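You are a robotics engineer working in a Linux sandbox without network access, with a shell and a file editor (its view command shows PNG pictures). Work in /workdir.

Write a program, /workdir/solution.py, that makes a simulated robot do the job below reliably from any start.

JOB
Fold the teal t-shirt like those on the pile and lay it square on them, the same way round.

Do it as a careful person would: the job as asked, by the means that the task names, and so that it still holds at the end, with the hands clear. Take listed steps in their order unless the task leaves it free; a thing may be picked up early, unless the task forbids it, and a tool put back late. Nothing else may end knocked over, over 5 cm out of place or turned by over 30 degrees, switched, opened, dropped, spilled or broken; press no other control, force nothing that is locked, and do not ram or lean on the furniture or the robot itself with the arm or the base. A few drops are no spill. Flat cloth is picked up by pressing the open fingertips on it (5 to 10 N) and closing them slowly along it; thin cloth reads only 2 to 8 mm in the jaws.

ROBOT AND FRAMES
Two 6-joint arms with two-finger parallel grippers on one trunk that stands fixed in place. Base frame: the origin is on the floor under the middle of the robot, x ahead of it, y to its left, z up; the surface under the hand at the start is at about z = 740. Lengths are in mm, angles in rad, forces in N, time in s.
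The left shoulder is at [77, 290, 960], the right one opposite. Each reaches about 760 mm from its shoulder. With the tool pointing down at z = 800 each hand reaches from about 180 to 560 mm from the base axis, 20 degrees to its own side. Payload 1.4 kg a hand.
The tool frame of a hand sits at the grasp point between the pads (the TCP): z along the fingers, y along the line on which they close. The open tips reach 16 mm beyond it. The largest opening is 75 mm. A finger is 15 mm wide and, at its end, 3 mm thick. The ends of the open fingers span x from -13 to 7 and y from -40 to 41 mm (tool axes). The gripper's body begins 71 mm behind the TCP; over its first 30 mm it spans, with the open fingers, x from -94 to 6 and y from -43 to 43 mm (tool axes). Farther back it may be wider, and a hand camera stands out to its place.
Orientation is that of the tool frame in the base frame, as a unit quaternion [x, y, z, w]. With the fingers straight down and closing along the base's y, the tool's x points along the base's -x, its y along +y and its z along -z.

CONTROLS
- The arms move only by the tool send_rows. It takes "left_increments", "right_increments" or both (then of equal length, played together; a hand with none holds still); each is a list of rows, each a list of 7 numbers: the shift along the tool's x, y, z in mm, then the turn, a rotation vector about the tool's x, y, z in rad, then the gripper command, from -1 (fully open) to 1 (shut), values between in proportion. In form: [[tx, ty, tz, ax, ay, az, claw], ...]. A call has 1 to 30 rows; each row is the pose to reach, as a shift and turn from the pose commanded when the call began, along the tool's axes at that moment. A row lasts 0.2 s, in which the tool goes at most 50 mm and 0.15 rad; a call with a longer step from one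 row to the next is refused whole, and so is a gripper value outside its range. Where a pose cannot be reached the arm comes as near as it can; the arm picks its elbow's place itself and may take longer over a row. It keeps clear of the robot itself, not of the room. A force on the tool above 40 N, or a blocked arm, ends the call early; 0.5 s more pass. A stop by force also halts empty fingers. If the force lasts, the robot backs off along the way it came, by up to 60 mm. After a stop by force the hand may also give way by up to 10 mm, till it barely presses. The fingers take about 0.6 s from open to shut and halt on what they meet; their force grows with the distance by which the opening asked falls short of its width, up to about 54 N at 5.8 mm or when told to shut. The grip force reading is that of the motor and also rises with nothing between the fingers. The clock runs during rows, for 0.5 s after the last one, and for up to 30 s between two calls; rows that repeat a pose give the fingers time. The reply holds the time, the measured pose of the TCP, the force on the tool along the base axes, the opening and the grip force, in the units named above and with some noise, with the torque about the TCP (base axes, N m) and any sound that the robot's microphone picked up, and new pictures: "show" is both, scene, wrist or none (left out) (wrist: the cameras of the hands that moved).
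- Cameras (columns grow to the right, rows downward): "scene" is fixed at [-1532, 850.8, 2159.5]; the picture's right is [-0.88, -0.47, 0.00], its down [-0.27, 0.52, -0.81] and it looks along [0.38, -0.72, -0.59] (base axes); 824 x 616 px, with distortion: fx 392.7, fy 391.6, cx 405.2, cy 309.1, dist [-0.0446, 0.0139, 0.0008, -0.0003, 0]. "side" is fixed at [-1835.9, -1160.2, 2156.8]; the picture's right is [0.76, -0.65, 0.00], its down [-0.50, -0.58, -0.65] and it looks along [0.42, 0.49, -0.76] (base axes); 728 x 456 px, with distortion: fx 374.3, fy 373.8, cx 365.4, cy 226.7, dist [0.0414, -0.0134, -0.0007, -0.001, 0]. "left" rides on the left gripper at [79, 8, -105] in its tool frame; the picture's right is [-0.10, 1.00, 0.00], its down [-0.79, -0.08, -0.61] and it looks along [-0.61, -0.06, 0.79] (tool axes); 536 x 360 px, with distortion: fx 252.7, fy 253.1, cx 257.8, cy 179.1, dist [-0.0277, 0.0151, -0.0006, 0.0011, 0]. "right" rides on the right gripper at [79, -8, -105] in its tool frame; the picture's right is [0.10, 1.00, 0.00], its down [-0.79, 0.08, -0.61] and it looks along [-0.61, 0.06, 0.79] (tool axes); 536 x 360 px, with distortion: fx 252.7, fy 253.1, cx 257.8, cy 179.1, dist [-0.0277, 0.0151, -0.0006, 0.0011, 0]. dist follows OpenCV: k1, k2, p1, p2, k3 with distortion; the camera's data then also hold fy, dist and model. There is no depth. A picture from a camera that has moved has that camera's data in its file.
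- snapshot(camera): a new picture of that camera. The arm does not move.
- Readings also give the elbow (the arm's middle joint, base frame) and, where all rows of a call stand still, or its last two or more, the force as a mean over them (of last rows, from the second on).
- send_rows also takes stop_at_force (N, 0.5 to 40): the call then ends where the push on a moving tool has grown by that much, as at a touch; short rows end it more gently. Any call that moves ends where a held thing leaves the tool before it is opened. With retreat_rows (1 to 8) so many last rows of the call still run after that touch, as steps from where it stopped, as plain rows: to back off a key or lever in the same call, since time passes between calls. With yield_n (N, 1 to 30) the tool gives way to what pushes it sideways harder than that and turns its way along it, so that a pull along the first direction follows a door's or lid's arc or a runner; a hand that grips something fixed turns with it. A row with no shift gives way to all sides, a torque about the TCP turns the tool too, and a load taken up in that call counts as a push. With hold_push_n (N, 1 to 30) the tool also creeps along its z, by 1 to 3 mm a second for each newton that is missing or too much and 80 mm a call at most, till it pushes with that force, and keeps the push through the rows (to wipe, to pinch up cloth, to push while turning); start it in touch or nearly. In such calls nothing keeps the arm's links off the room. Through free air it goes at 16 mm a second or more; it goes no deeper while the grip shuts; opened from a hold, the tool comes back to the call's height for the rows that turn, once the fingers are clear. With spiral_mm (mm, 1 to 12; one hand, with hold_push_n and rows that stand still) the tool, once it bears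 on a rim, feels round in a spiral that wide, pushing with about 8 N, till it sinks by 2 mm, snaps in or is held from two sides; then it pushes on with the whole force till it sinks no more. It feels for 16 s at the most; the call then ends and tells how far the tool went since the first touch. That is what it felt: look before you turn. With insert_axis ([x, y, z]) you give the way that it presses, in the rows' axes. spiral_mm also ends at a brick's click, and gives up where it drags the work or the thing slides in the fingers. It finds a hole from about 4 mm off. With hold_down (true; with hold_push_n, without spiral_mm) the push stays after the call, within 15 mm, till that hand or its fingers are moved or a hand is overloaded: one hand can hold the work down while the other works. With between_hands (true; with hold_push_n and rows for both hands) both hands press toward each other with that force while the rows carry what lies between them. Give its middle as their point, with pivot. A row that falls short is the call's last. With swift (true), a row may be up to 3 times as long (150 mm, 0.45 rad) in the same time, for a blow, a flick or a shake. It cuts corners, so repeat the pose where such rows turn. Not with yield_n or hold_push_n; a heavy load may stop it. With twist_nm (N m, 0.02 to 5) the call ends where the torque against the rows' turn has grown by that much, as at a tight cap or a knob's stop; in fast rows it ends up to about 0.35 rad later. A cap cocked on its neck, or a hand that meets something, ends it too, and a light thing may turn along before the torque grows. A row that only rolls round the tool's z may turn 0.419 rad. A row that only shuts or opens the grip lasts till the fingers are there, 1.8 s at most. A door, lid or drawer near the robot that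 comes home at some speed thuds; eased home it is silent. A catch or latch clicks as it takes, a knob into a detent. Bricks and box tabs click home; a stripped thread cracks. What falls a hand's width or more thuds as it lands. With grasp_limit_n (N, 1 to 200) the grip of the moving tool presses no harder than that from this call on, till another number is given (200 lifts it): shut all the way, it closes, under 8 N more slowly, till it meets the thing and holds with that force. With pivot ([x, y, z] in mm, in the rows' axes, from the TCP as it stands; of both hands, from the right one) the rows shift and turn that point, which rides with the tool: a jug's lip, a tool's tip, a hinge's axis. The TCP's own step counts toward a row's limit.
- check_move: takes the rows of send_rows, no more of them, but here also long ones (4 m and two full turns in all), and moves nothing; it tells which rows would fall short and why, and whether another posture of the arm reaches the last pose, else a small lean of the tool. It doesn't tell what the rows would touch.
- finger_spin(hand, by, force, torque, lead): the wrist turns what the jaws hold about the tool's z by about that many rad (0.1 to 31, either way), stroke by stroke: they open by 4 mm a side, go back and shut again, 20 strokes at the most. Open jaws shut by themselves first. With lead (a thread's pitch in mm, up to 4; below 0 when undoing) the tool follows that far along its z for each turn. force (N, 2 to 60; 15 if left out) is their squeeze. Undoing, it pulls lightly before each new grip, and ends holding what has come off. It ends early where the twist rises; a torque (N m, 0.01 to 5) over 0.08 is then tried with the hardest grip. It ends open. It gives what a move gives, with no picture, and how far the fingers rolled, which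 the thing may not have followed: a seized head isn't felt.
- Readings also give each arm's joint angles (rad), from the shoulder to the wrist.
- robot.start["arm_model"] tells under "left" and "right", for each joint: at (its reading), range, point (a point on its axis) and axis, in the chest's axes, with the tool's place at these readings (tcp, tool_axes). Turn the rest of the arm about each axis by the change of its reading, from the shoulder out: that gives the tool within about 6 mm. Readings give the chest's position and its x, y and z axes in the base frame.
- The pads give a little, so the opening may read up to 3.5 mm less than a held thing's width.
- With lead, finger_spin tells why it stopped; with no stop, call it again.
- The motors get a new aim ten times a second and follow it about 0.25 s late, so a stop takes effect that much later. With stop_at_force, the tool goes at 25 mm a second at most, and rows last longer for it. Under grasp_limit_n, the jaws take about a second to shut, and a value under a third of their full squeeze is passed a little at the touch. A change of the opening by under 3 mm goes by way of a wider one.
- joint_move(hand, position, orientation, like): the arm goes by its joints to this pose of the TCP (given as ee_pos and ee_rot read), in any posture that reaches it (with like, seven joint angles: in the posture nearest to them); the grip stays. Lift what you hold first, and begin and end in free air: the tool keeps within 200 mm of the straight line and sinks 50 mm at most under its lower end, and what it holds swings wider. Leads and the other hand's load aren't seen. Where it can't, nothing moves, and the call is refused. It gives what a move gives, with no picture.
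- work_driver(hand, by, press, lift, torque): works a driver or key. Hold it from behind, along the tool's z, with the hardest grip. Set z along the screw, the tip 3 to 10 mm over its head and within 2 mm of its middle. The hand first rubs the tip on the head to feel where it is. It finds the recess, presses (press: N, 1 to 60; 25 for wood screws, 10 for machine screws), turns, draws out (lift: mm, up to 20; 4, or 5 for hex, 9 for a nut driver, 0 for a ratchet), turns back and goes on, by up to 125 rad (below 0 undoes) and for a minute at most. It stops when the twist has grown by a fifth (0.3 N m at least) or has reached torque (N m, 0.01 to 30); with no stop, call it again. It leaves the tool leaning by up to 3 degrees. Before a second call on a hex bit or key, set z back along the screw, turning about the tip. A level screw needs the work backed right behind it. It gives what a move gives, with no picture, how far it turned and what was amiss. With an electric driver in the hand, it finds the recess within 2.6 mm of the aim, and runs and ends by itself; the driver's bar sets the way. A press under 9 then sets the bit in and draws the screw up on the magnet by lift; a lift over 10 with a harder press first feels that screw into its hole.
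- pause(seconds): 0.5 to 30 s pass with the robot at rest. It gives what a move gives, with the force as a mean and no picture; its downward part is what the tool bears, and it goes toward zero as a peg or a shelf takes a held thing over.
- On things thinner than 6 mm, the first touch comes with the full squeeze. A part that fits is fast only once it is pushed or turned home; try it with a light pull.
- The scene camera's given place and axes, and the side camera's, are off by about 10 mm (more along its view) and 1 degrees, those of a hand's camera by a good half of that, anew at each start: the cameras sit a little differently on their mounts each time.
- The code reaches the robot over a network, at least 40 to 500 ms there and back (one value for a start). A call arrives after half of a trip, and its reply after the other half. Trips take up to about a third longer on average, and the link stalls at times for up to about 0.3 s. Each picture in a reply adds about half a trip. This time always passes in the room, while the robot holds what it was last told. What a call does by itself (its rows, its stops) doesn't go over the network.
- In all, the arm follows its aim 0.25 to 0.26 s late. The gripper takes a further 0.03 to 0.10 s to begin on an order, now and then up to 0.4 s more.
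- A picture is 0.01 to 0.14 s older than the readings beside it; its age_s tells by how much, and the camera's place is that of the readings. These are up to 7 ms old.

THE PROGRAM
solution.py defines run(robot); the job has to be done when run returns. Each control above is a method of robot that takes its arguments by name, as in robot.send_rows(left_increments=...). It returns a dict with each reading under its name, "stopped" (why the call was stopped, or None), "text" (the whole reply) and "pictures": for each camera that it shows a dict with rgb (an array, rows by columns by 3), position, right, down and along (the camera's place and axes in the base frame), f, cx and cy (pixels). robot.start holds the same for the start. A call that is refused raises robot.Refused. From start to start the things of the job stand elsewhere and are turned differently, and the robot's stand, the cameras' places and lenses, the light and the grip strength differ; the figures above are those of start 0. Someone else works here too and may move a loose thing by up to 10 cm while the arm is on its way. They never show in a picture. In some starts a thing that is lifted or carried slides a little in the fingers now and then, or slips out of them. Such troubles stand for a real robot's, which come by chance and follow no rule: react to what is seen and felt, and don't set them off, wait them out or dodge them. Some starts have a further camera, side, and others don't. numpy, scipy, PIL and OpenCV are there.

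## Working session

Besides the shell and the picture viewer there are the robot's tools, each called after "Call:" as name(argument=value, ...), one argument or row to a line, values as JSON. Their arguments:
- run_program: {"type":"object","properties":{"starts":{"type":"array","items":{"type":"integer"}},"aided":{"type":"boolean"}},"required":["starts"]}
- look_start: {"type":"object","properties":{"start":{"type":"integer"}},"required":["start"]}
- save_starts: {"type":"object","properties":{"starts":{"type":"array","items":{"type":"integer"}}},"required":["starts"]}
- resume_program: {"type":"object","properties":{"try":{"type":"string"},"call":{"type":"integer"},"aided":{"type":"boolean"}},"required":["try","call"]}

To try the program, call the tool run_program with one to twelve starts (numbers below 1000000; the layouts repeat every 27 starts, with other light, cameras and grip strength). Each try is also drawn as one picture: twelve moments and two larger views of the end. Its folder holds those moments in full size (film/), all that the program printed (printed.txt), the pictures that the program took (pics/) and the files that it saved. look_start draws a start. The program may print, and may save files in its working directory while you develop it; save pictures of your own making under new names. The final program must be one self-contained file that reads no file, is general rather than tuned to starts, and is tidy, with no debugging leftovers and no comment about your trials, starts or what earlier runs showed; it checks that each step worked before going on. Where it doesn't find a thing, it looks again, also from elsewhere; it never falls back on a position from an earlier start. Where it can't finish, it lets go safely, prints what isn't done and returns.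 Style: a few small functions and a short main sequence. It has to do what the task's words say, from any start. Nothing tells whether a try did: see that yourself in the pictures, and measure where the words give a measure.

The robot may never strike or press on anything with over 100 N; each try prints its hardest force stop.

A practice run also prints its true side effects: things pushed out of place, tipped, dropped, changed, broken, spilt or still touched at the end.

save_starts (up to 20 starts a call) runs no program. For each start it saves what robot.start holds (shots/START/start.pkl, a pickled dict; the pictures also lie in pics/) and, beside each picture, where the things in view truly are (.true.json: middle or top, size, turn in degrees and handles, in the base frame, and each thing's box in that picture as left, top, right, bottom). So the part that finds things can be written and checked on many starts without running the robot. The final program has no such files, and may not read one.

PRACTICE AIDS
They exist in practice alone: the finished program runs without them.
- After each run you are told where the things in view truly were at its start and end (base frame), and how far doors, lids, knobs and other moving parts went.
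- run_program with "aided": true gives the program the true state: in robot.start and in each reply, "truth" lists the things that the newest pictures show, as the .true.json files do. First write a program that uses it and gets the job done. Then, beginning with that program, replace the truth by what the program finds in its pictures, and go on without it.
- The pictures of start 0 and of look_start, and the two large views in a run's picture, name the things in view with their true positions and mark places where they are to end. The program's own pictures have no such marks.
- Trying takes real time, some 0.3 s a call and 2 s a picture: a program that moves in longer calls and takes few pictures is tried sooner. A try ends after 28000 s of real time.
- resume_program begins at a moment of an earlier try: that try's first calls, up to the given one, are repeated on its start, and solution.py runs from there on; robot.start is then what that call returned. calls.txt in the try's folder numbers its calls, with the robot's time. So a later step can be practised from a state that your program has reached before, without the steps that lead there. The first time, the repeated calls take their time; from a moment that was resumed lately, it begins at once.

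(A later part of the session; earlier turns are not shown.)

```bash
cd /workdir; cat src/c_see.py dev/harness.py dev/x1.py dev/m1.py dev/mk.sh dev/top.py
```

```text
# ---------------------------------------------------------------- seeing

def tealness(rgb):
    smooth = cv2.GaussianBlur(rgb.astype(np.float32), (0, 0), 0.8)
    return (smooth[..., 1] - smooth[..., 0]) / (smooth[..., 1] + smooth[..., 0] + 10)


def cloth_mask(rgb):
    return cv2.morphologyEx((tealness(rgb) > 0.12).astype(np.uint8), cv2.MORPH_OPEN, np.ones((3, 3)))


def cloth_edges(rgb):
    """For each teal patch, the sub-pixel points where it meets the bright table."""
    red, steps, patches = rgb[..., 0].astype(np.float32), np.arange(-5, 5.1, 0.5), []
    for contour in cv2.findContours(cloth_mask(rgb), cv2.RETR_EXTERNAL, cv2.CHAIN_APPROX_NONE)[0]:
        if len(contour) < 60:
            continue
        line = gaussian_filter1d(contour[:, 0].astype(float), 2, axis=0, mode="wrap")
        normal = (np.roll(line, -1, 0) - np.roll(line, 1, 0))[:, ::-1] * [-1, 1]
        normal /= np.linalg.norm(normal, axis=1, keepdims=True) + 1e-9
        probes = line[:, None] + normal[:, None] * steps[:, None]
        level = map_coordinates(red, [probes[..., 1], probes[..., 0]], order=1, mode="nearest")
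        inner, outer = level[:, :3].mean(1), level[:, -4:].mean(1)
        dark = np.clip((outer[:, None] - level) / np.maximum(outer - inner, 1)[:, None], 0, 1)
        clear = ((outer > 1.7 * inner) & (outer > 90) & (line > 6).all(1)
                 & (line < [red.shape[1] - 7, red.shape[0] - 7]).all(1))
        if clear.sum() > 12:
            patches.append((line + normal * (0.5 * dark.sum(1) - 5.25)[:, None])[clear])
    return patches


def rays(camera, pixels):
    """Lines of sight through pixels, in the camera's axes."""
    flat = cv2.undistortPoints(np.asarray(pixels, float).reshape(-1, 1, 2), camera.matrix, camera.dist)
    return np.c_[flat[:, 0], np.ones(len(flat))]


def on_level(camera, sights, height):
    """Where lines of sight meet the level `height` above the table."""
    sights = sights @ camera.axes.T
    return camera.place + sights * ((TABLE + height - camera.place[2]) / np.minimum(sights[:, 2:], -0.05))


def pixels_of(camera, points):
    local = (np.asarray(points, float) - camera.place) @ camera.axes
    flat = local[..., :2] / np.maximum(local[..., 2:], 1e-3)
    square = np.minimum((flat ** 2).sum(-1, keepdims=True), 4)
    flat = flat * (1 + camera.dist[0] * square + camera.dist[1] * square ** 2)
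    return flat * np.diag(camera.matrix)[:2] + camera.matrix[:2, 2]


def fingertips(views):
    """Pixels of the two open fingertips: the tops of what is dark grey in all of a hand's views."""
    dark = np.all([(tealness(v.picture["rgb"]) < 0.08) & (v.picture["rgb"].max(2) < 110)
                   for v in views], axis=0)
    dark = np.argwhere(cv2.morphologyEx(dark.astype(np.uint8), cv2.MORPH_OPEN, np.ones((3, 3))))[:, ::-1]
    hand, tips = views[0].hand, []
    pose = hand.pose_at(views[0].joints)
    for side in (-1, 1):
        expected = pixels_of(hand.camera(views[0]), pose.tip + side * 40 * pose.axes[:, 1])
        near = dark[(np.abs(dark - expected) < 55).all(1)]
        if not len(near):
            raise Trouble("the fingers do not show in the hand's camera")
        top = near[:, 1].min()
        tips.append((near[near[:, 1] <= top + 2, 0].mean(), top - 0.5))
    return np.array(tips)


def thinned(points, most):
    return points[np.linspace(0, len(points) - 1, min(most, len(points))).astype(int)]


def edge_sights(view, wanted, height, most=60):
    """Lines of sight to the edges of those teal patches whose points on the level are `wanted`."""
    camera = view.hand.camera(view)
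    patches = [rays(camera, patch) for patch in cloth_edges(view.picture["rgb"])]
    patches = [p for p in patches if wanted(on_level(camera, p, height))]
    return thinned(np.vstack(patches), most) if patches else np.zeros((0, 3))


def guess_shirt(views):
    """The flat shirt's rough place: where its outline best meets the teal edges."""
    points = thinned(np.vstack([on_level(v.hand.camera(v), edge_sights(v, len, 3), 3) for v in views]), 200)
    points = points[np.linalg.norm(points[:, :2], axis=1) < 1000]
    if len(points) < 40:
        return None
    middle = np.median(points, axis=0)
    fits = []
    for yaw in range(0, 360, 30):
        for aside in (0, 150):
            origin = middle - 240 * heading(yaw) + aside * heading(90)
            fits.append(least_squares(lambda x: outside(Frame(*x).local(points), SHIRT), [*origin[:2], yaw],
                                      loss="cauchy", f_scale=25, max_nfev=15))
    x, y, yaw = min(fits, key=lambda fit: fit.cost).x
    return Frame(x, y, (yaw + 180) % 360 - 180)


def shirt_sights(view, shirt, slack):
    return edge_sights(view, lambda p: np.median(outside(shirt.local(p), SHIRT)) < slack, 3)


def outline_misses(view, sights, shirt):
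    camera = view.hand.camera(view)
    points = on_level(camera, sights, 3)
    return outside(shirt.local(points), SHIRT) * 300 / np.linalg.norm(points - camera.place, axis=1)


def calibrate(hands, views, shirt):
    """Fits the joints' offsets, the cameras' mounts and the shirt's place to all the views.

    Returns the shirt's frame and the worst view's miss in mm."""
    scale = np.r_[[0.045] * 6, [0.01] * 3, [7.0] * 3]
    own = {hand: [v for v in views if v.hand is hand] for hand in hands}
    tips = {hand: rays(hand.camera(own[hand][0]), fingertips(own[hand])) for hand in hands}
    sights = [shirt_sights(view, shirt, 60) for view in views]

    def misses(x, spread):
        terms = [x[:24]]
        for hand, part in zip(hands, x[:24].reshape(2, 12)):
            hand.offset, hand.mount = np.split(part * scale, 2)
            view = own[hand][-1]
            camera, pose = hand.camera(view), hand.pose_at(view.joints)
            place, ways = (camera.place - pose.tip) @ pose.axes, tips[hand] @ camera.axes.T @ pose.axes
            found = (place - ways * place[2] / ways[:, 2:])[:, :2]
            terms.append(2 * (found - [[2.5, -40.3], [2.5, 40.3]]).ravel())
            terms.append((pose.tip - TIP * pose.axes[:, 2] - hand.forward(view.joints)[0]) / 8)
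        edge = np.concatenate([outline_misses(v, s, Frame(*x[24:])) for v, s in zip(views, sights)])
        return np.concatenate(terms + [np.sign(edge) * np.sqrt(np.log1p((edge / spread) ** 2))])

    x = np.r_[np.zeros(24), shirt]
    for spread in (25, 6, 2):
        x = least_squares(misses, x, args=(spread,), max_nfev=10).x
    misses(x, 2)
    shirt = Frame(*x[24:])
    return shirt, max(np.median(np.abs(outline_misses(v, s, shirt))) for v, s in zip(views, sights) if len(s))


import pickle, time, os
np.set_printoptions(precision=1, suppress=True, linewidth=200)
def log(*a):
    with open('log.txt', 'a') as f: print(*a, file=f)
class Spy:
    def __init__(s, robot, n=0): s.r, s.n, s.start, s.last = robot, n, robot.start, robot.start
    def __getattr__(s, k):
        def f(**kw):
            t = time.time(); r = getattr(s.r, k)(**kw); s.n += 1
            if 'clock' in r: s.last = r
            extra = [l for l in r['text'].split('\n') if not l.startswith(('left_', 'right_', 'chest', 'clock')) and 'joints allow' not in l]
            log(f"[{s.n}] {k} t={r.get('clock')} real {time.time()-t:.0f}", *[f"{h[0]}:{r[h+'_ee_pos']} F{r[h+'_wrist_force']} w{r[h+'_gripper_width']}" for h in ('left', 'right') if h + '_increments' in kw and 'clock' in r], *extra)
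            return r
        return f
def state(arms, tag=''):
    log('   ', tag, *[f"{h.side[0]} aim {h.pose.tip} err {arms.measured(h).tip - h.pose.tip} rot {np.degrees(turn_between(h.pose.axes, arms.measured(h).axes))}" for h in arms.hands])
def truth(arms):
    for t in arms.robot.last.get('truth', []):
        if t['name'] == 'teal t-shirt': log('    truth', {k: v for k, v in t.items() if k not in ('box', 'name')})
def mark(arms, name, **kw):
    pickle.dump(dict(hands=[h.__dict__ for h in arms.hands], n=arms.robot.n, **{k: tuple(v) if isinstance(v, Frame) else v for k, v in kw.items()}), open(f'mark_{name}.pkl', 'wb'))
    log('MARK', name, 'call', arms.robot.n)
def resume(robot, path):
    d = pickle.load(open(path, 'rb')); arms = Arms.__new__(Arms)
    arms.robot, arms.reply = Spy(robot, d['n']), robot.start
    arms.hands = arms.left, arms.right = Hand.__new__(Hand), Hand.__new__(Hand)
    for h, v in zip(arms.hands, d['hands']): h.__dict__.update(v)
    return arms, d
NSHOT = [0]
def keep(views, name):
    for v in views:
        NSHOT[0] += 1
        pickle.dump((tuple(v.hand.camera(v)), v.picture['rgb'], v.hand.side), open(f'v{NSHOT[0]:02d}_{name}_{v.hand.side[0]}.pkl', 'wb'))
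        cv2.imwrite(f'v{NSHOT[0]:02d}_{name}_{v.hand.side[0]}.png', v.picture['rgb'][..., ::-1])
    return views
def which(robot):
    """development only: tells the practice starts of one layout apart"""
    import glob
    key = int(robot.start['pictures']['left']['rgb'][::7, ::7].astype(int).sum()); best = []
    for f in glob.glob('/workdir/shots/*/start.pkl'):
        a = pickle.load(open(f, 'rb'))['pictures']['left']['rgb']
        best.append((np.abs(a.astype(int) - robot.start['pictures']['left']['rgb']).mean(), int(f.split('/')[-2])))
    log('start is', min(best)); return min(best)[1]

def reachable(hand, tip, yaw, gap, lean=0, toward=None):
    for extra in range(0, 70, 5):
        pose = Pose(np.array(tip, float), pointing(yaw, lean + extra, toward), gap)
        if hand.solve(pose, hand.zero)[1] < 1: return pose
    raise Trouble('out of reach')
def raised(pose, by, gap=None):
    return Pose(pose.tip + by * UP, pose.axes, pose.gap if gap is None else gap)
def survey(arms):
    views = []
    for x, y, yaw, lean in ((330, 150, 0, 0), (390, 240, 45, 0), (420, 270, 90, 10)):
        views += arms.move({h: [Pose(np.array([x, h.sign * y + 40, 935.]), pointing(-h.sign * yaw, lean), OPEN)] for h in arms.hands}, rest=2, look=True)
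        state(arms)
    shirt, miss = calibrate(arms.hands, views, guess_shirt(views))
    log('shirt', np.array(shirt), miss)
    return shirt
def overview(arms, name, y=40):
    v = arms.move({h: [Pose(np.array([410, h.sign * 250 + y, 935.]), pointing(-h.sign * 90, 10), OPEN)] for h in arms.hands}, rest=2, look=True)
    truth(arms)
    return keep(v, name)
def slide(arms, shirt, goal):
    def stand(h, f, z): return reachable(h, f.at(160, h.sign * 120, z), f.yaw, OPEN, 10)
    arms.move({h: [stand(h, shirt, 120), stand(h, shirt, 25)] for h in arms.hands}); state(arms, 'above')
    keep(arms.move({h: [stand(h, shirt, -6)] for h in arms.hands}, step=10, rest=1, look=True), 'press'); state(arms, 'press')
    keep(arms.move({h: [stand(h, Frame(*(np.array(shirt) + (np.array(goal) - shirt) * t)), -6) for t in (.25, .5, .75, 1)] for h in arms.hands}, step=15, look=True), 'slid'); state(arms, 'slid')
    arms.move({h: [raised(h.pose, 40), raised(h.pose, 130)] for h in arms.hands})
def refit(views, shirt):
    for slack, sc in ((100, 20), (20, 3)):
        s = [shirt_sights(v, shirt, slack) for v in views]
        f = least_squares(lambda x: np.concatenate([outline_misses(v, k, Frame(*x)) for v, k in zip(views, s)]), shirt, loss='cauchy', f_scale=sc)
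        shirt = Frame(*f.x)
    log('refit', np.array(shirt), np.percentile(np.abs(f.fun), [50, 90, 100]))
    return shirt

def fold_side(arms, shirt, near, gaps=(35, 35), across=False):
    far = arms.left if near is arms.right else arms.right
    s = near.sign; LINE = 92
    uh = max(35, 35 + 245 - shirt.at(35, s * 157)[0])
    spots = {near: (315, 229), far: (uh, 157)}; gap = {near: gaps[0], far: gaps[1]}
    def at(h, v, z, g, lean=0):
        p = shirt.at(spots[h][0], s * v, z)
        if h is near:
            if across: return reachable(h, p, shirt.yaw, g, 5)
            if lean == 0:
                try: return reachable(h, p, shirt.yaw - s * 65, g, 5)
                except Trouble: pass
            return reachable(h, p, shirt.yaw - s * 65, g, 5)
        return reachable(h, p, shirt.yaw + s * 90, g, 20 + lean)
    mid = {h: spots[h][1] for h in spots}; held = dict(mid)
    if across: mid[near] = 238 + 3 - gap[near] / 2; held[near] = 241 - gap[near]
    arms.move({h: [at(h, mid[h], 130, gap[h]), at(h, mid[h], 25, gap[h])] for h in spots}); state(arms, 'above')
    keep(arms.move({h: [at(h, mid[h], -14, gap[h])] for h in spots}, step=12, rest=1, look=True), 'press'); state(arms, 'press')
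    keep(arms.move({h: [at(h, held[h], -14, 0)] for h in spots}, rows=6, rest=1, look=True), 'pinch'); state(arms, 'pinch')
    def arc(h, a):
        r = held[h] - LINE
        return at(h, LINE + r * np.cos(a), 8 + 0.8 * r * np.sin(a) + 6 * a / np.pi, 0, 25 * a / np.pi)
    keep(arms.move({h: [arc(h, a) for a in np.radians([10, 25, 40, 55, 70, 90])] for h in spots}, step=25, look=True), 'half'); state(arms, 'half')
    keep(arms.move({h: [arc(h, a) for a in np.radians([110, 125, 140, 155, 170, 180])] for h in spots}, step=25, look=True), 'over'); state(arms, 'over')
    keep(arms.move({h: [h.pose._replace(gap=gap[h])] for h in spots}, rows=3, look=True), 'open')
    arms.move({h: [raised(h.pose, 50), reachable(h, h.pose.tip + [-20, h.sign * 60, 120], np.degrees(np.arctan2(-h.pose.axes[0, 1], h.pose.axes[1, 1])), OPEN, 10)] for h in spots})
def run(robot):
    k = which(robot)
    arms = Arms(Spy(robot))
    shirt = survey(arms); truth(arms)
    mark(arms, 'seen', shirt=shirt)
    kw = {0: dict(), 27: dict(gaps=(35, 50), across=True), 54: dict(gaps=(22, 22))}[k]
    fold_side(arms, shirt, arms.right, **kw)
    overview(arms, 'fold1', 70)
    mark(arms, 'fold1', shirt=shirt)
    fold_side(arms, shirt, arms.left, **kw)
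    overview(arms, 'fold2', 70)
    mark(arms, 'fold2', shirt=shirt)
#!/bin/bash
cd /workdir; cat src/a_head.py src/b_arms.py src/c_see.py dev/harness.py "$@" > solution.py; python3 -m py_compile solution.py; date
import sys,pickle,glob,os
exec(open('/workdir/src/a_head.py').read()); exec(open('/workdir/src/c_see.py').read())
def top(files,h=5,box=(120,740,-560,400),px=1.5):
    X,Y=np.meshgrid(np.arange(box[1],box[0],-px),np.arange(box[3],box[2],-px),indexing='ij'); P=np.dstack([X,Y,X*0+740+h])
    acc=np.zeros(X.shape+(3,)); W=np.zeros(X.shape)+1e-9
    for f in files:
        cam,rgb,side=pickle.load(open(f,'rb')); cam=Camera(*cam)
        uv=pixels_of(cam,P).astype(np.float32)
        grey=((tealness(rgb)<0.07)&(rgb.max(2)<115)).astype(np.uint8); grey=cv2.dilate(cv2.morphologyEx(grey,cv2.MORPH_OPEN,np.ones((5,5))),np.ones((7,7)))
        ok=cv2.remap((1-grey).astype(np.float32),uv[...,0],uv[...,1],cv2.INTER_NEAREST)*(((P-cam.place)@cam.axes[:,2])>20)
        w=(ok+1e-7*cv2.remap(np.ones(grey.shape,np.float32),uv[...,0],uv[...,1],cv2.INTER_NEAREST))*(300/np.linalg.norm(P-cam.place,axis=2))**10
        acc+=cv2.remap(rgb,uv[...,0],uv[...,1],cv2.INTER_CUBIC)*w[...,None]; W+=w
    im=(acc/W[...,None]).astype(np.uint8)
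    for x in range(200,740,100):
        for y in range(-600,400,100): cv2.drawMarker(im,(int((box[3]-y)/px),int((box[1]-x)/px)),(255,0,0),cv2.MARKER_CROSS,5)
    return im
if __name__=='__main__':
    ims=[]
    for g in sys.argv[1:]:
        ims.append(top(sorted(glob.glob(g)),box=(130,720,-260,370),px=1.25))
    cv2.imwrite('/workdir/dev/t.png',np.hstack(ims)[...,::-1])
```

```bash
cd /workdir; ls runs/010_start0 runs/010_start0/* | head -80; cat runs/010_start0/log.txt; cat dev/sheet.py
```

```text
runs/010_start0/calls.txt
runs/010_start0/film.png
runs/010_start0/log.txt
runs/010_start0/mark_fold1.pkl
runs/010_start0/mark_seen.pkl
runs/010_start0/printed.txt
runs/010_start0/solution.py
runs/010_start0/v01_press_r.pkl
runs/010_start0/v01_press_r.png
runs/010_start0/v02_press_l.pkl
runs/010_start0/v02_press_l.png
runs/010_start0/v03_pinch_r.pkl
runs/010_start0/v03_pinch_r.png
runs/010_start0/v04_pinch_l.pkl
runs/010_start0/v04_pinch_l.png
runs/010_start0/v05_half_r.pkl
runs/010_start0/v05_half_r.png
runs/010_start0/v06_half_l.pkl
runs/010_start0/v06_half_l.png
runs/010_start0/v07_over_r.pkl
runs/010_start0/v07_over_r.png
runs/010_start0/v08_over_l.pkl
runs/010_start0/v08_over_l.png
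runs/010_start0/v09_open_r.pkl
runs/010_start0/v09_open_r.png
runs/010_start0/v10_open_l.pkl
runs/010_start0/v10_open_l.png
runs/010_start0/v11_fold1_l.pkl
runs/010_start0/v11_fold1_l.png
runs/010_start0/v12_fold1_r.pkl
runs/010_start0/v12_fold1_r.png

runs/010_start0:
calls.txt
film
film.png
log.txt
mark_fold1.pkl
mark_seen.pkl
pics
printed.txt
solution.py
v01_press_r.pkl
v01_press_r.png
v02_press_l.pkl
v02_press_l.png
v03_pinch_r.pkl
v03_pinch_r.png
v04_pinch_l.pkl
v04_pinch_l.png
v05_half_r.pkl
v05_half_r.png
v06_half_l.pkl
v06_half_l.png
v07_over_r.pkl
v07_over_r.png
v08_over_l.pkl
v08_over_l.png
v09_open_r.pkl
v09_open_r.png
v10_open_l.pkl
v10_open_l.png
v11_fold1_l.pkl
v11_fold1_l.png
v12_fold1_r.pkl
v12_fold1_r.png

runs/010_start0/film:
00_0s.png
01_8s.png
02_8s.png
03_20s.png
04_30s.png
05_30s.png
06_37s.png
07_37s.png
08_43s.png
09_49s.png
10_49s.png
11_52s.png
start is (np.float64(0.001150497512437811), 0)
[1] send_rows t=2.2 real 5 l:[329.4, 191.2, 950.5] F[1.5, -0.5, 0.9] w75.0 r:[327.2, -111.7, 945.7] F[-1.4, -0.2, -0.6] w74.9
     l aim [330. 190. 935.] err [-0.1  1.4 -0.6] rot [ 0.1  0.1 -0. ] r aim [ 330. -110.  935.] err [-3.2 -2.5 -5.7] rot [-0.7  0.7  0.2]
[2] send_rows t=5.0 real 4 l:[387.9, 280.8, 950.2] F[-3.0, 0.1, -0.3] w75.0 r:[389.0, -201.3, 951.1] F[-2.3, 0.0, -1.4] w74.9
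     l aim [390. 280. 935.] err [-2.2  0.5 -0.9] rot [ 0.2  0.3 -0.1] r aim [ 390. -200.  935.] err [-1.  -1.6 -0.1] rot [-0.4 -0.1  0.1]
[3] send_rows t=7.7 real 4 l:[418.5, 312.2, 951.6] F[-3.0, -0.7, -1.5] w75.0 r:[418.1, -233.1, 946.9] F[3.6, 1.1, 0.3] w74.9
     l aim [420. 310. 935.] err [-1.5 -1.   0.9] rot [-0.   0.4 -0.2] r aim [ 420. -230.  935.] err [-2.3 -0.7 -4. ] rot [-0.3  1.1 -0. ]
shirt [191.7  72.4  -7.3] 0.747342362196781
    truth {'centre': [437.0, 44.0, 742.0], 'corners': [[523.0, -219.0, 743.0], [579.0, 282.0, 743.0], [225.0, 235.0, 742.0], [189.0, -96.0, 742.0]], 'top_z': 749.0}
MARK seen call 3
[4] send_rows t=19.9 real 10 l:[248.2, -89.2, 777.2] F[-0.5, -0.3, 0.8] w34.9 r:[485.8, -198.8, 780.4] F[-1.3, -1.3, 0.8] w35.1
    above l aim [244.7 -92.6 765. ] err [-6.1  7.5 -4.4] rot [ 1.7  0.6 -0.3] r aim [ 475.2 -194.6  765. ] err [-6.6 -2.7 -1.7] rot [-0.3  1.3 -0.4]
[5] send_rows t=21.6 real 15 l:[250.6, -94.3, 758.1] F[-2.9, 3.3, 12.0] w34.9 r:[490.6, -197.1, 758.1] F[0.3, 0.2, 7.4] w35.1
    press l aim [244.7 -92.6 726. ] err [-3.6  2.3 16.3] rot [0.6 0.1 0.1] r aim [ 475.2 -194.6  726. ] err [-2.1 -1.3 14.9] rot [-0.5  0.3 -0.2]
[6] send_rows t=29.9 real 98 l:[257.1, -105.1, 758.8] F[0.1, 1.5, 10.5] w2.3 r:[494.4, -198.4, 758.3] F[0.0, 0.1, 11.4] w3.2
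    pinch l aim [244.7 -92.6 726. ] err [ 3.1 -9.3 16.6] rot [-1.9 -1.4  0.5] r aim [ 475.2 -194.6  726. ] err [ 2.8 -2.2 15.4] rot [-1.1 -0.9 -0.2]
[7] send_rows t=33.4 real 54 l:[265.5, -26.1, 817.5] F[1.6, -2.4, 0.1] w2.3 r:[504.8, -58.1, 881.0] F[-3.1, -1.6, -1.2] w2.9
    half l aim [252.9 -28.2 803. ] err [ 1.8  2.2 -2.1] rot [ 0.8 -0.4  0.6] r aim [492.5 -58.7 860.6] err [-0.6  1.4  2.3] rot [ 0.  -0.6  0.3]
[8] send_rows t=36.8 real 51 l:[274.4, 41.9, 768.2] F[0.4, -0.2, 2.4] w2.3 r:[518.1, 69.3, 772.1] F[-1.5, -1.2, 1.7] w2.9
    over l aim [261.1  36.3 754. ] err [-0.7  1.5 -0.3] rot [ 0.6 -0.1 -0.1] r aim [509.8  77.2 754. ] err [-2.  -5.5  0.7] rot [-1.   0.4 -0.3]
[9] send_rows t=43.1 real 72 l:[273.9, 41.2, 767.2] F[0.0, -0.1, 2.0] w34.7 r:[520.3, 71.4, 770.5] F[-0.8, 0.4, 1.8] w34.8
[10] send_rows t=45.8 real 22 l:[253.6, 84.7, 892.4] F[-1.5, 1.3, -0.7] w74.4 r:[500.6, 14.6, 884.3] F[4.4, 2.5, 1.0] w74.7
[11] send_rows t=48.6 real 4 l:[420.0, 323.7, 951.4] F[-2.6, -1.1, -2.0] w74.4 r:[425.0, -182.2, 950.8] F[3.1, 1.5, 1.1] w74.7
    truth {'centre': [434.0, 77.0, 746.0], 'corners': [[623.0, -54.0, 751.0], [571.0, 263.0, 742.0], [220.0, 215.0, 742.0], [203.0, 3.0, 753.0]], 'top_z': 771.0}
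MARK fold1 call 11
[12] send_rows t=51.9 real 2 l:[524.1, 273.3, 896.1] F[-3.8, 1.7, -1.1] w40.6 r:[285.0, 157.6, 903.7] F[-1.9, -4.3, -1.4] w40.8 right hand out of reach, approached as far as the arm can: row 12 (row 12: the arm would meet the other arm; short by 17.0 mm and 0.017 rad)
import sys,glob,os,numpy as np
from PIL import Image,ImageDraw
# usage: sheet.py out cols scale files...
out,cols,sc=sys.argv[1],int(sys.argv[2]),float(sys.argv[3])
ims=[]
for f in sys.argv[4:]:
    im=Image.open(f).convert('RGB'); im=im.resize((int(im.width*sc),int(im.height*sc)),Image.LANCZOS)
    ImageDraw.Draw(im).text((3,3),os.path.basename(f)[:-4],fill=(255,0,0)); ims.append(im)
w=max(i.width for i in ims);h=max(i.height for i in ims)
S=Image.new('RGB',(w*cols,h*((len(ims)+cols-1)//cols)))
for k,i in enumerate(ims): S.paste(i,(k%cols*w,k//cols*h))
S.save(out)
```

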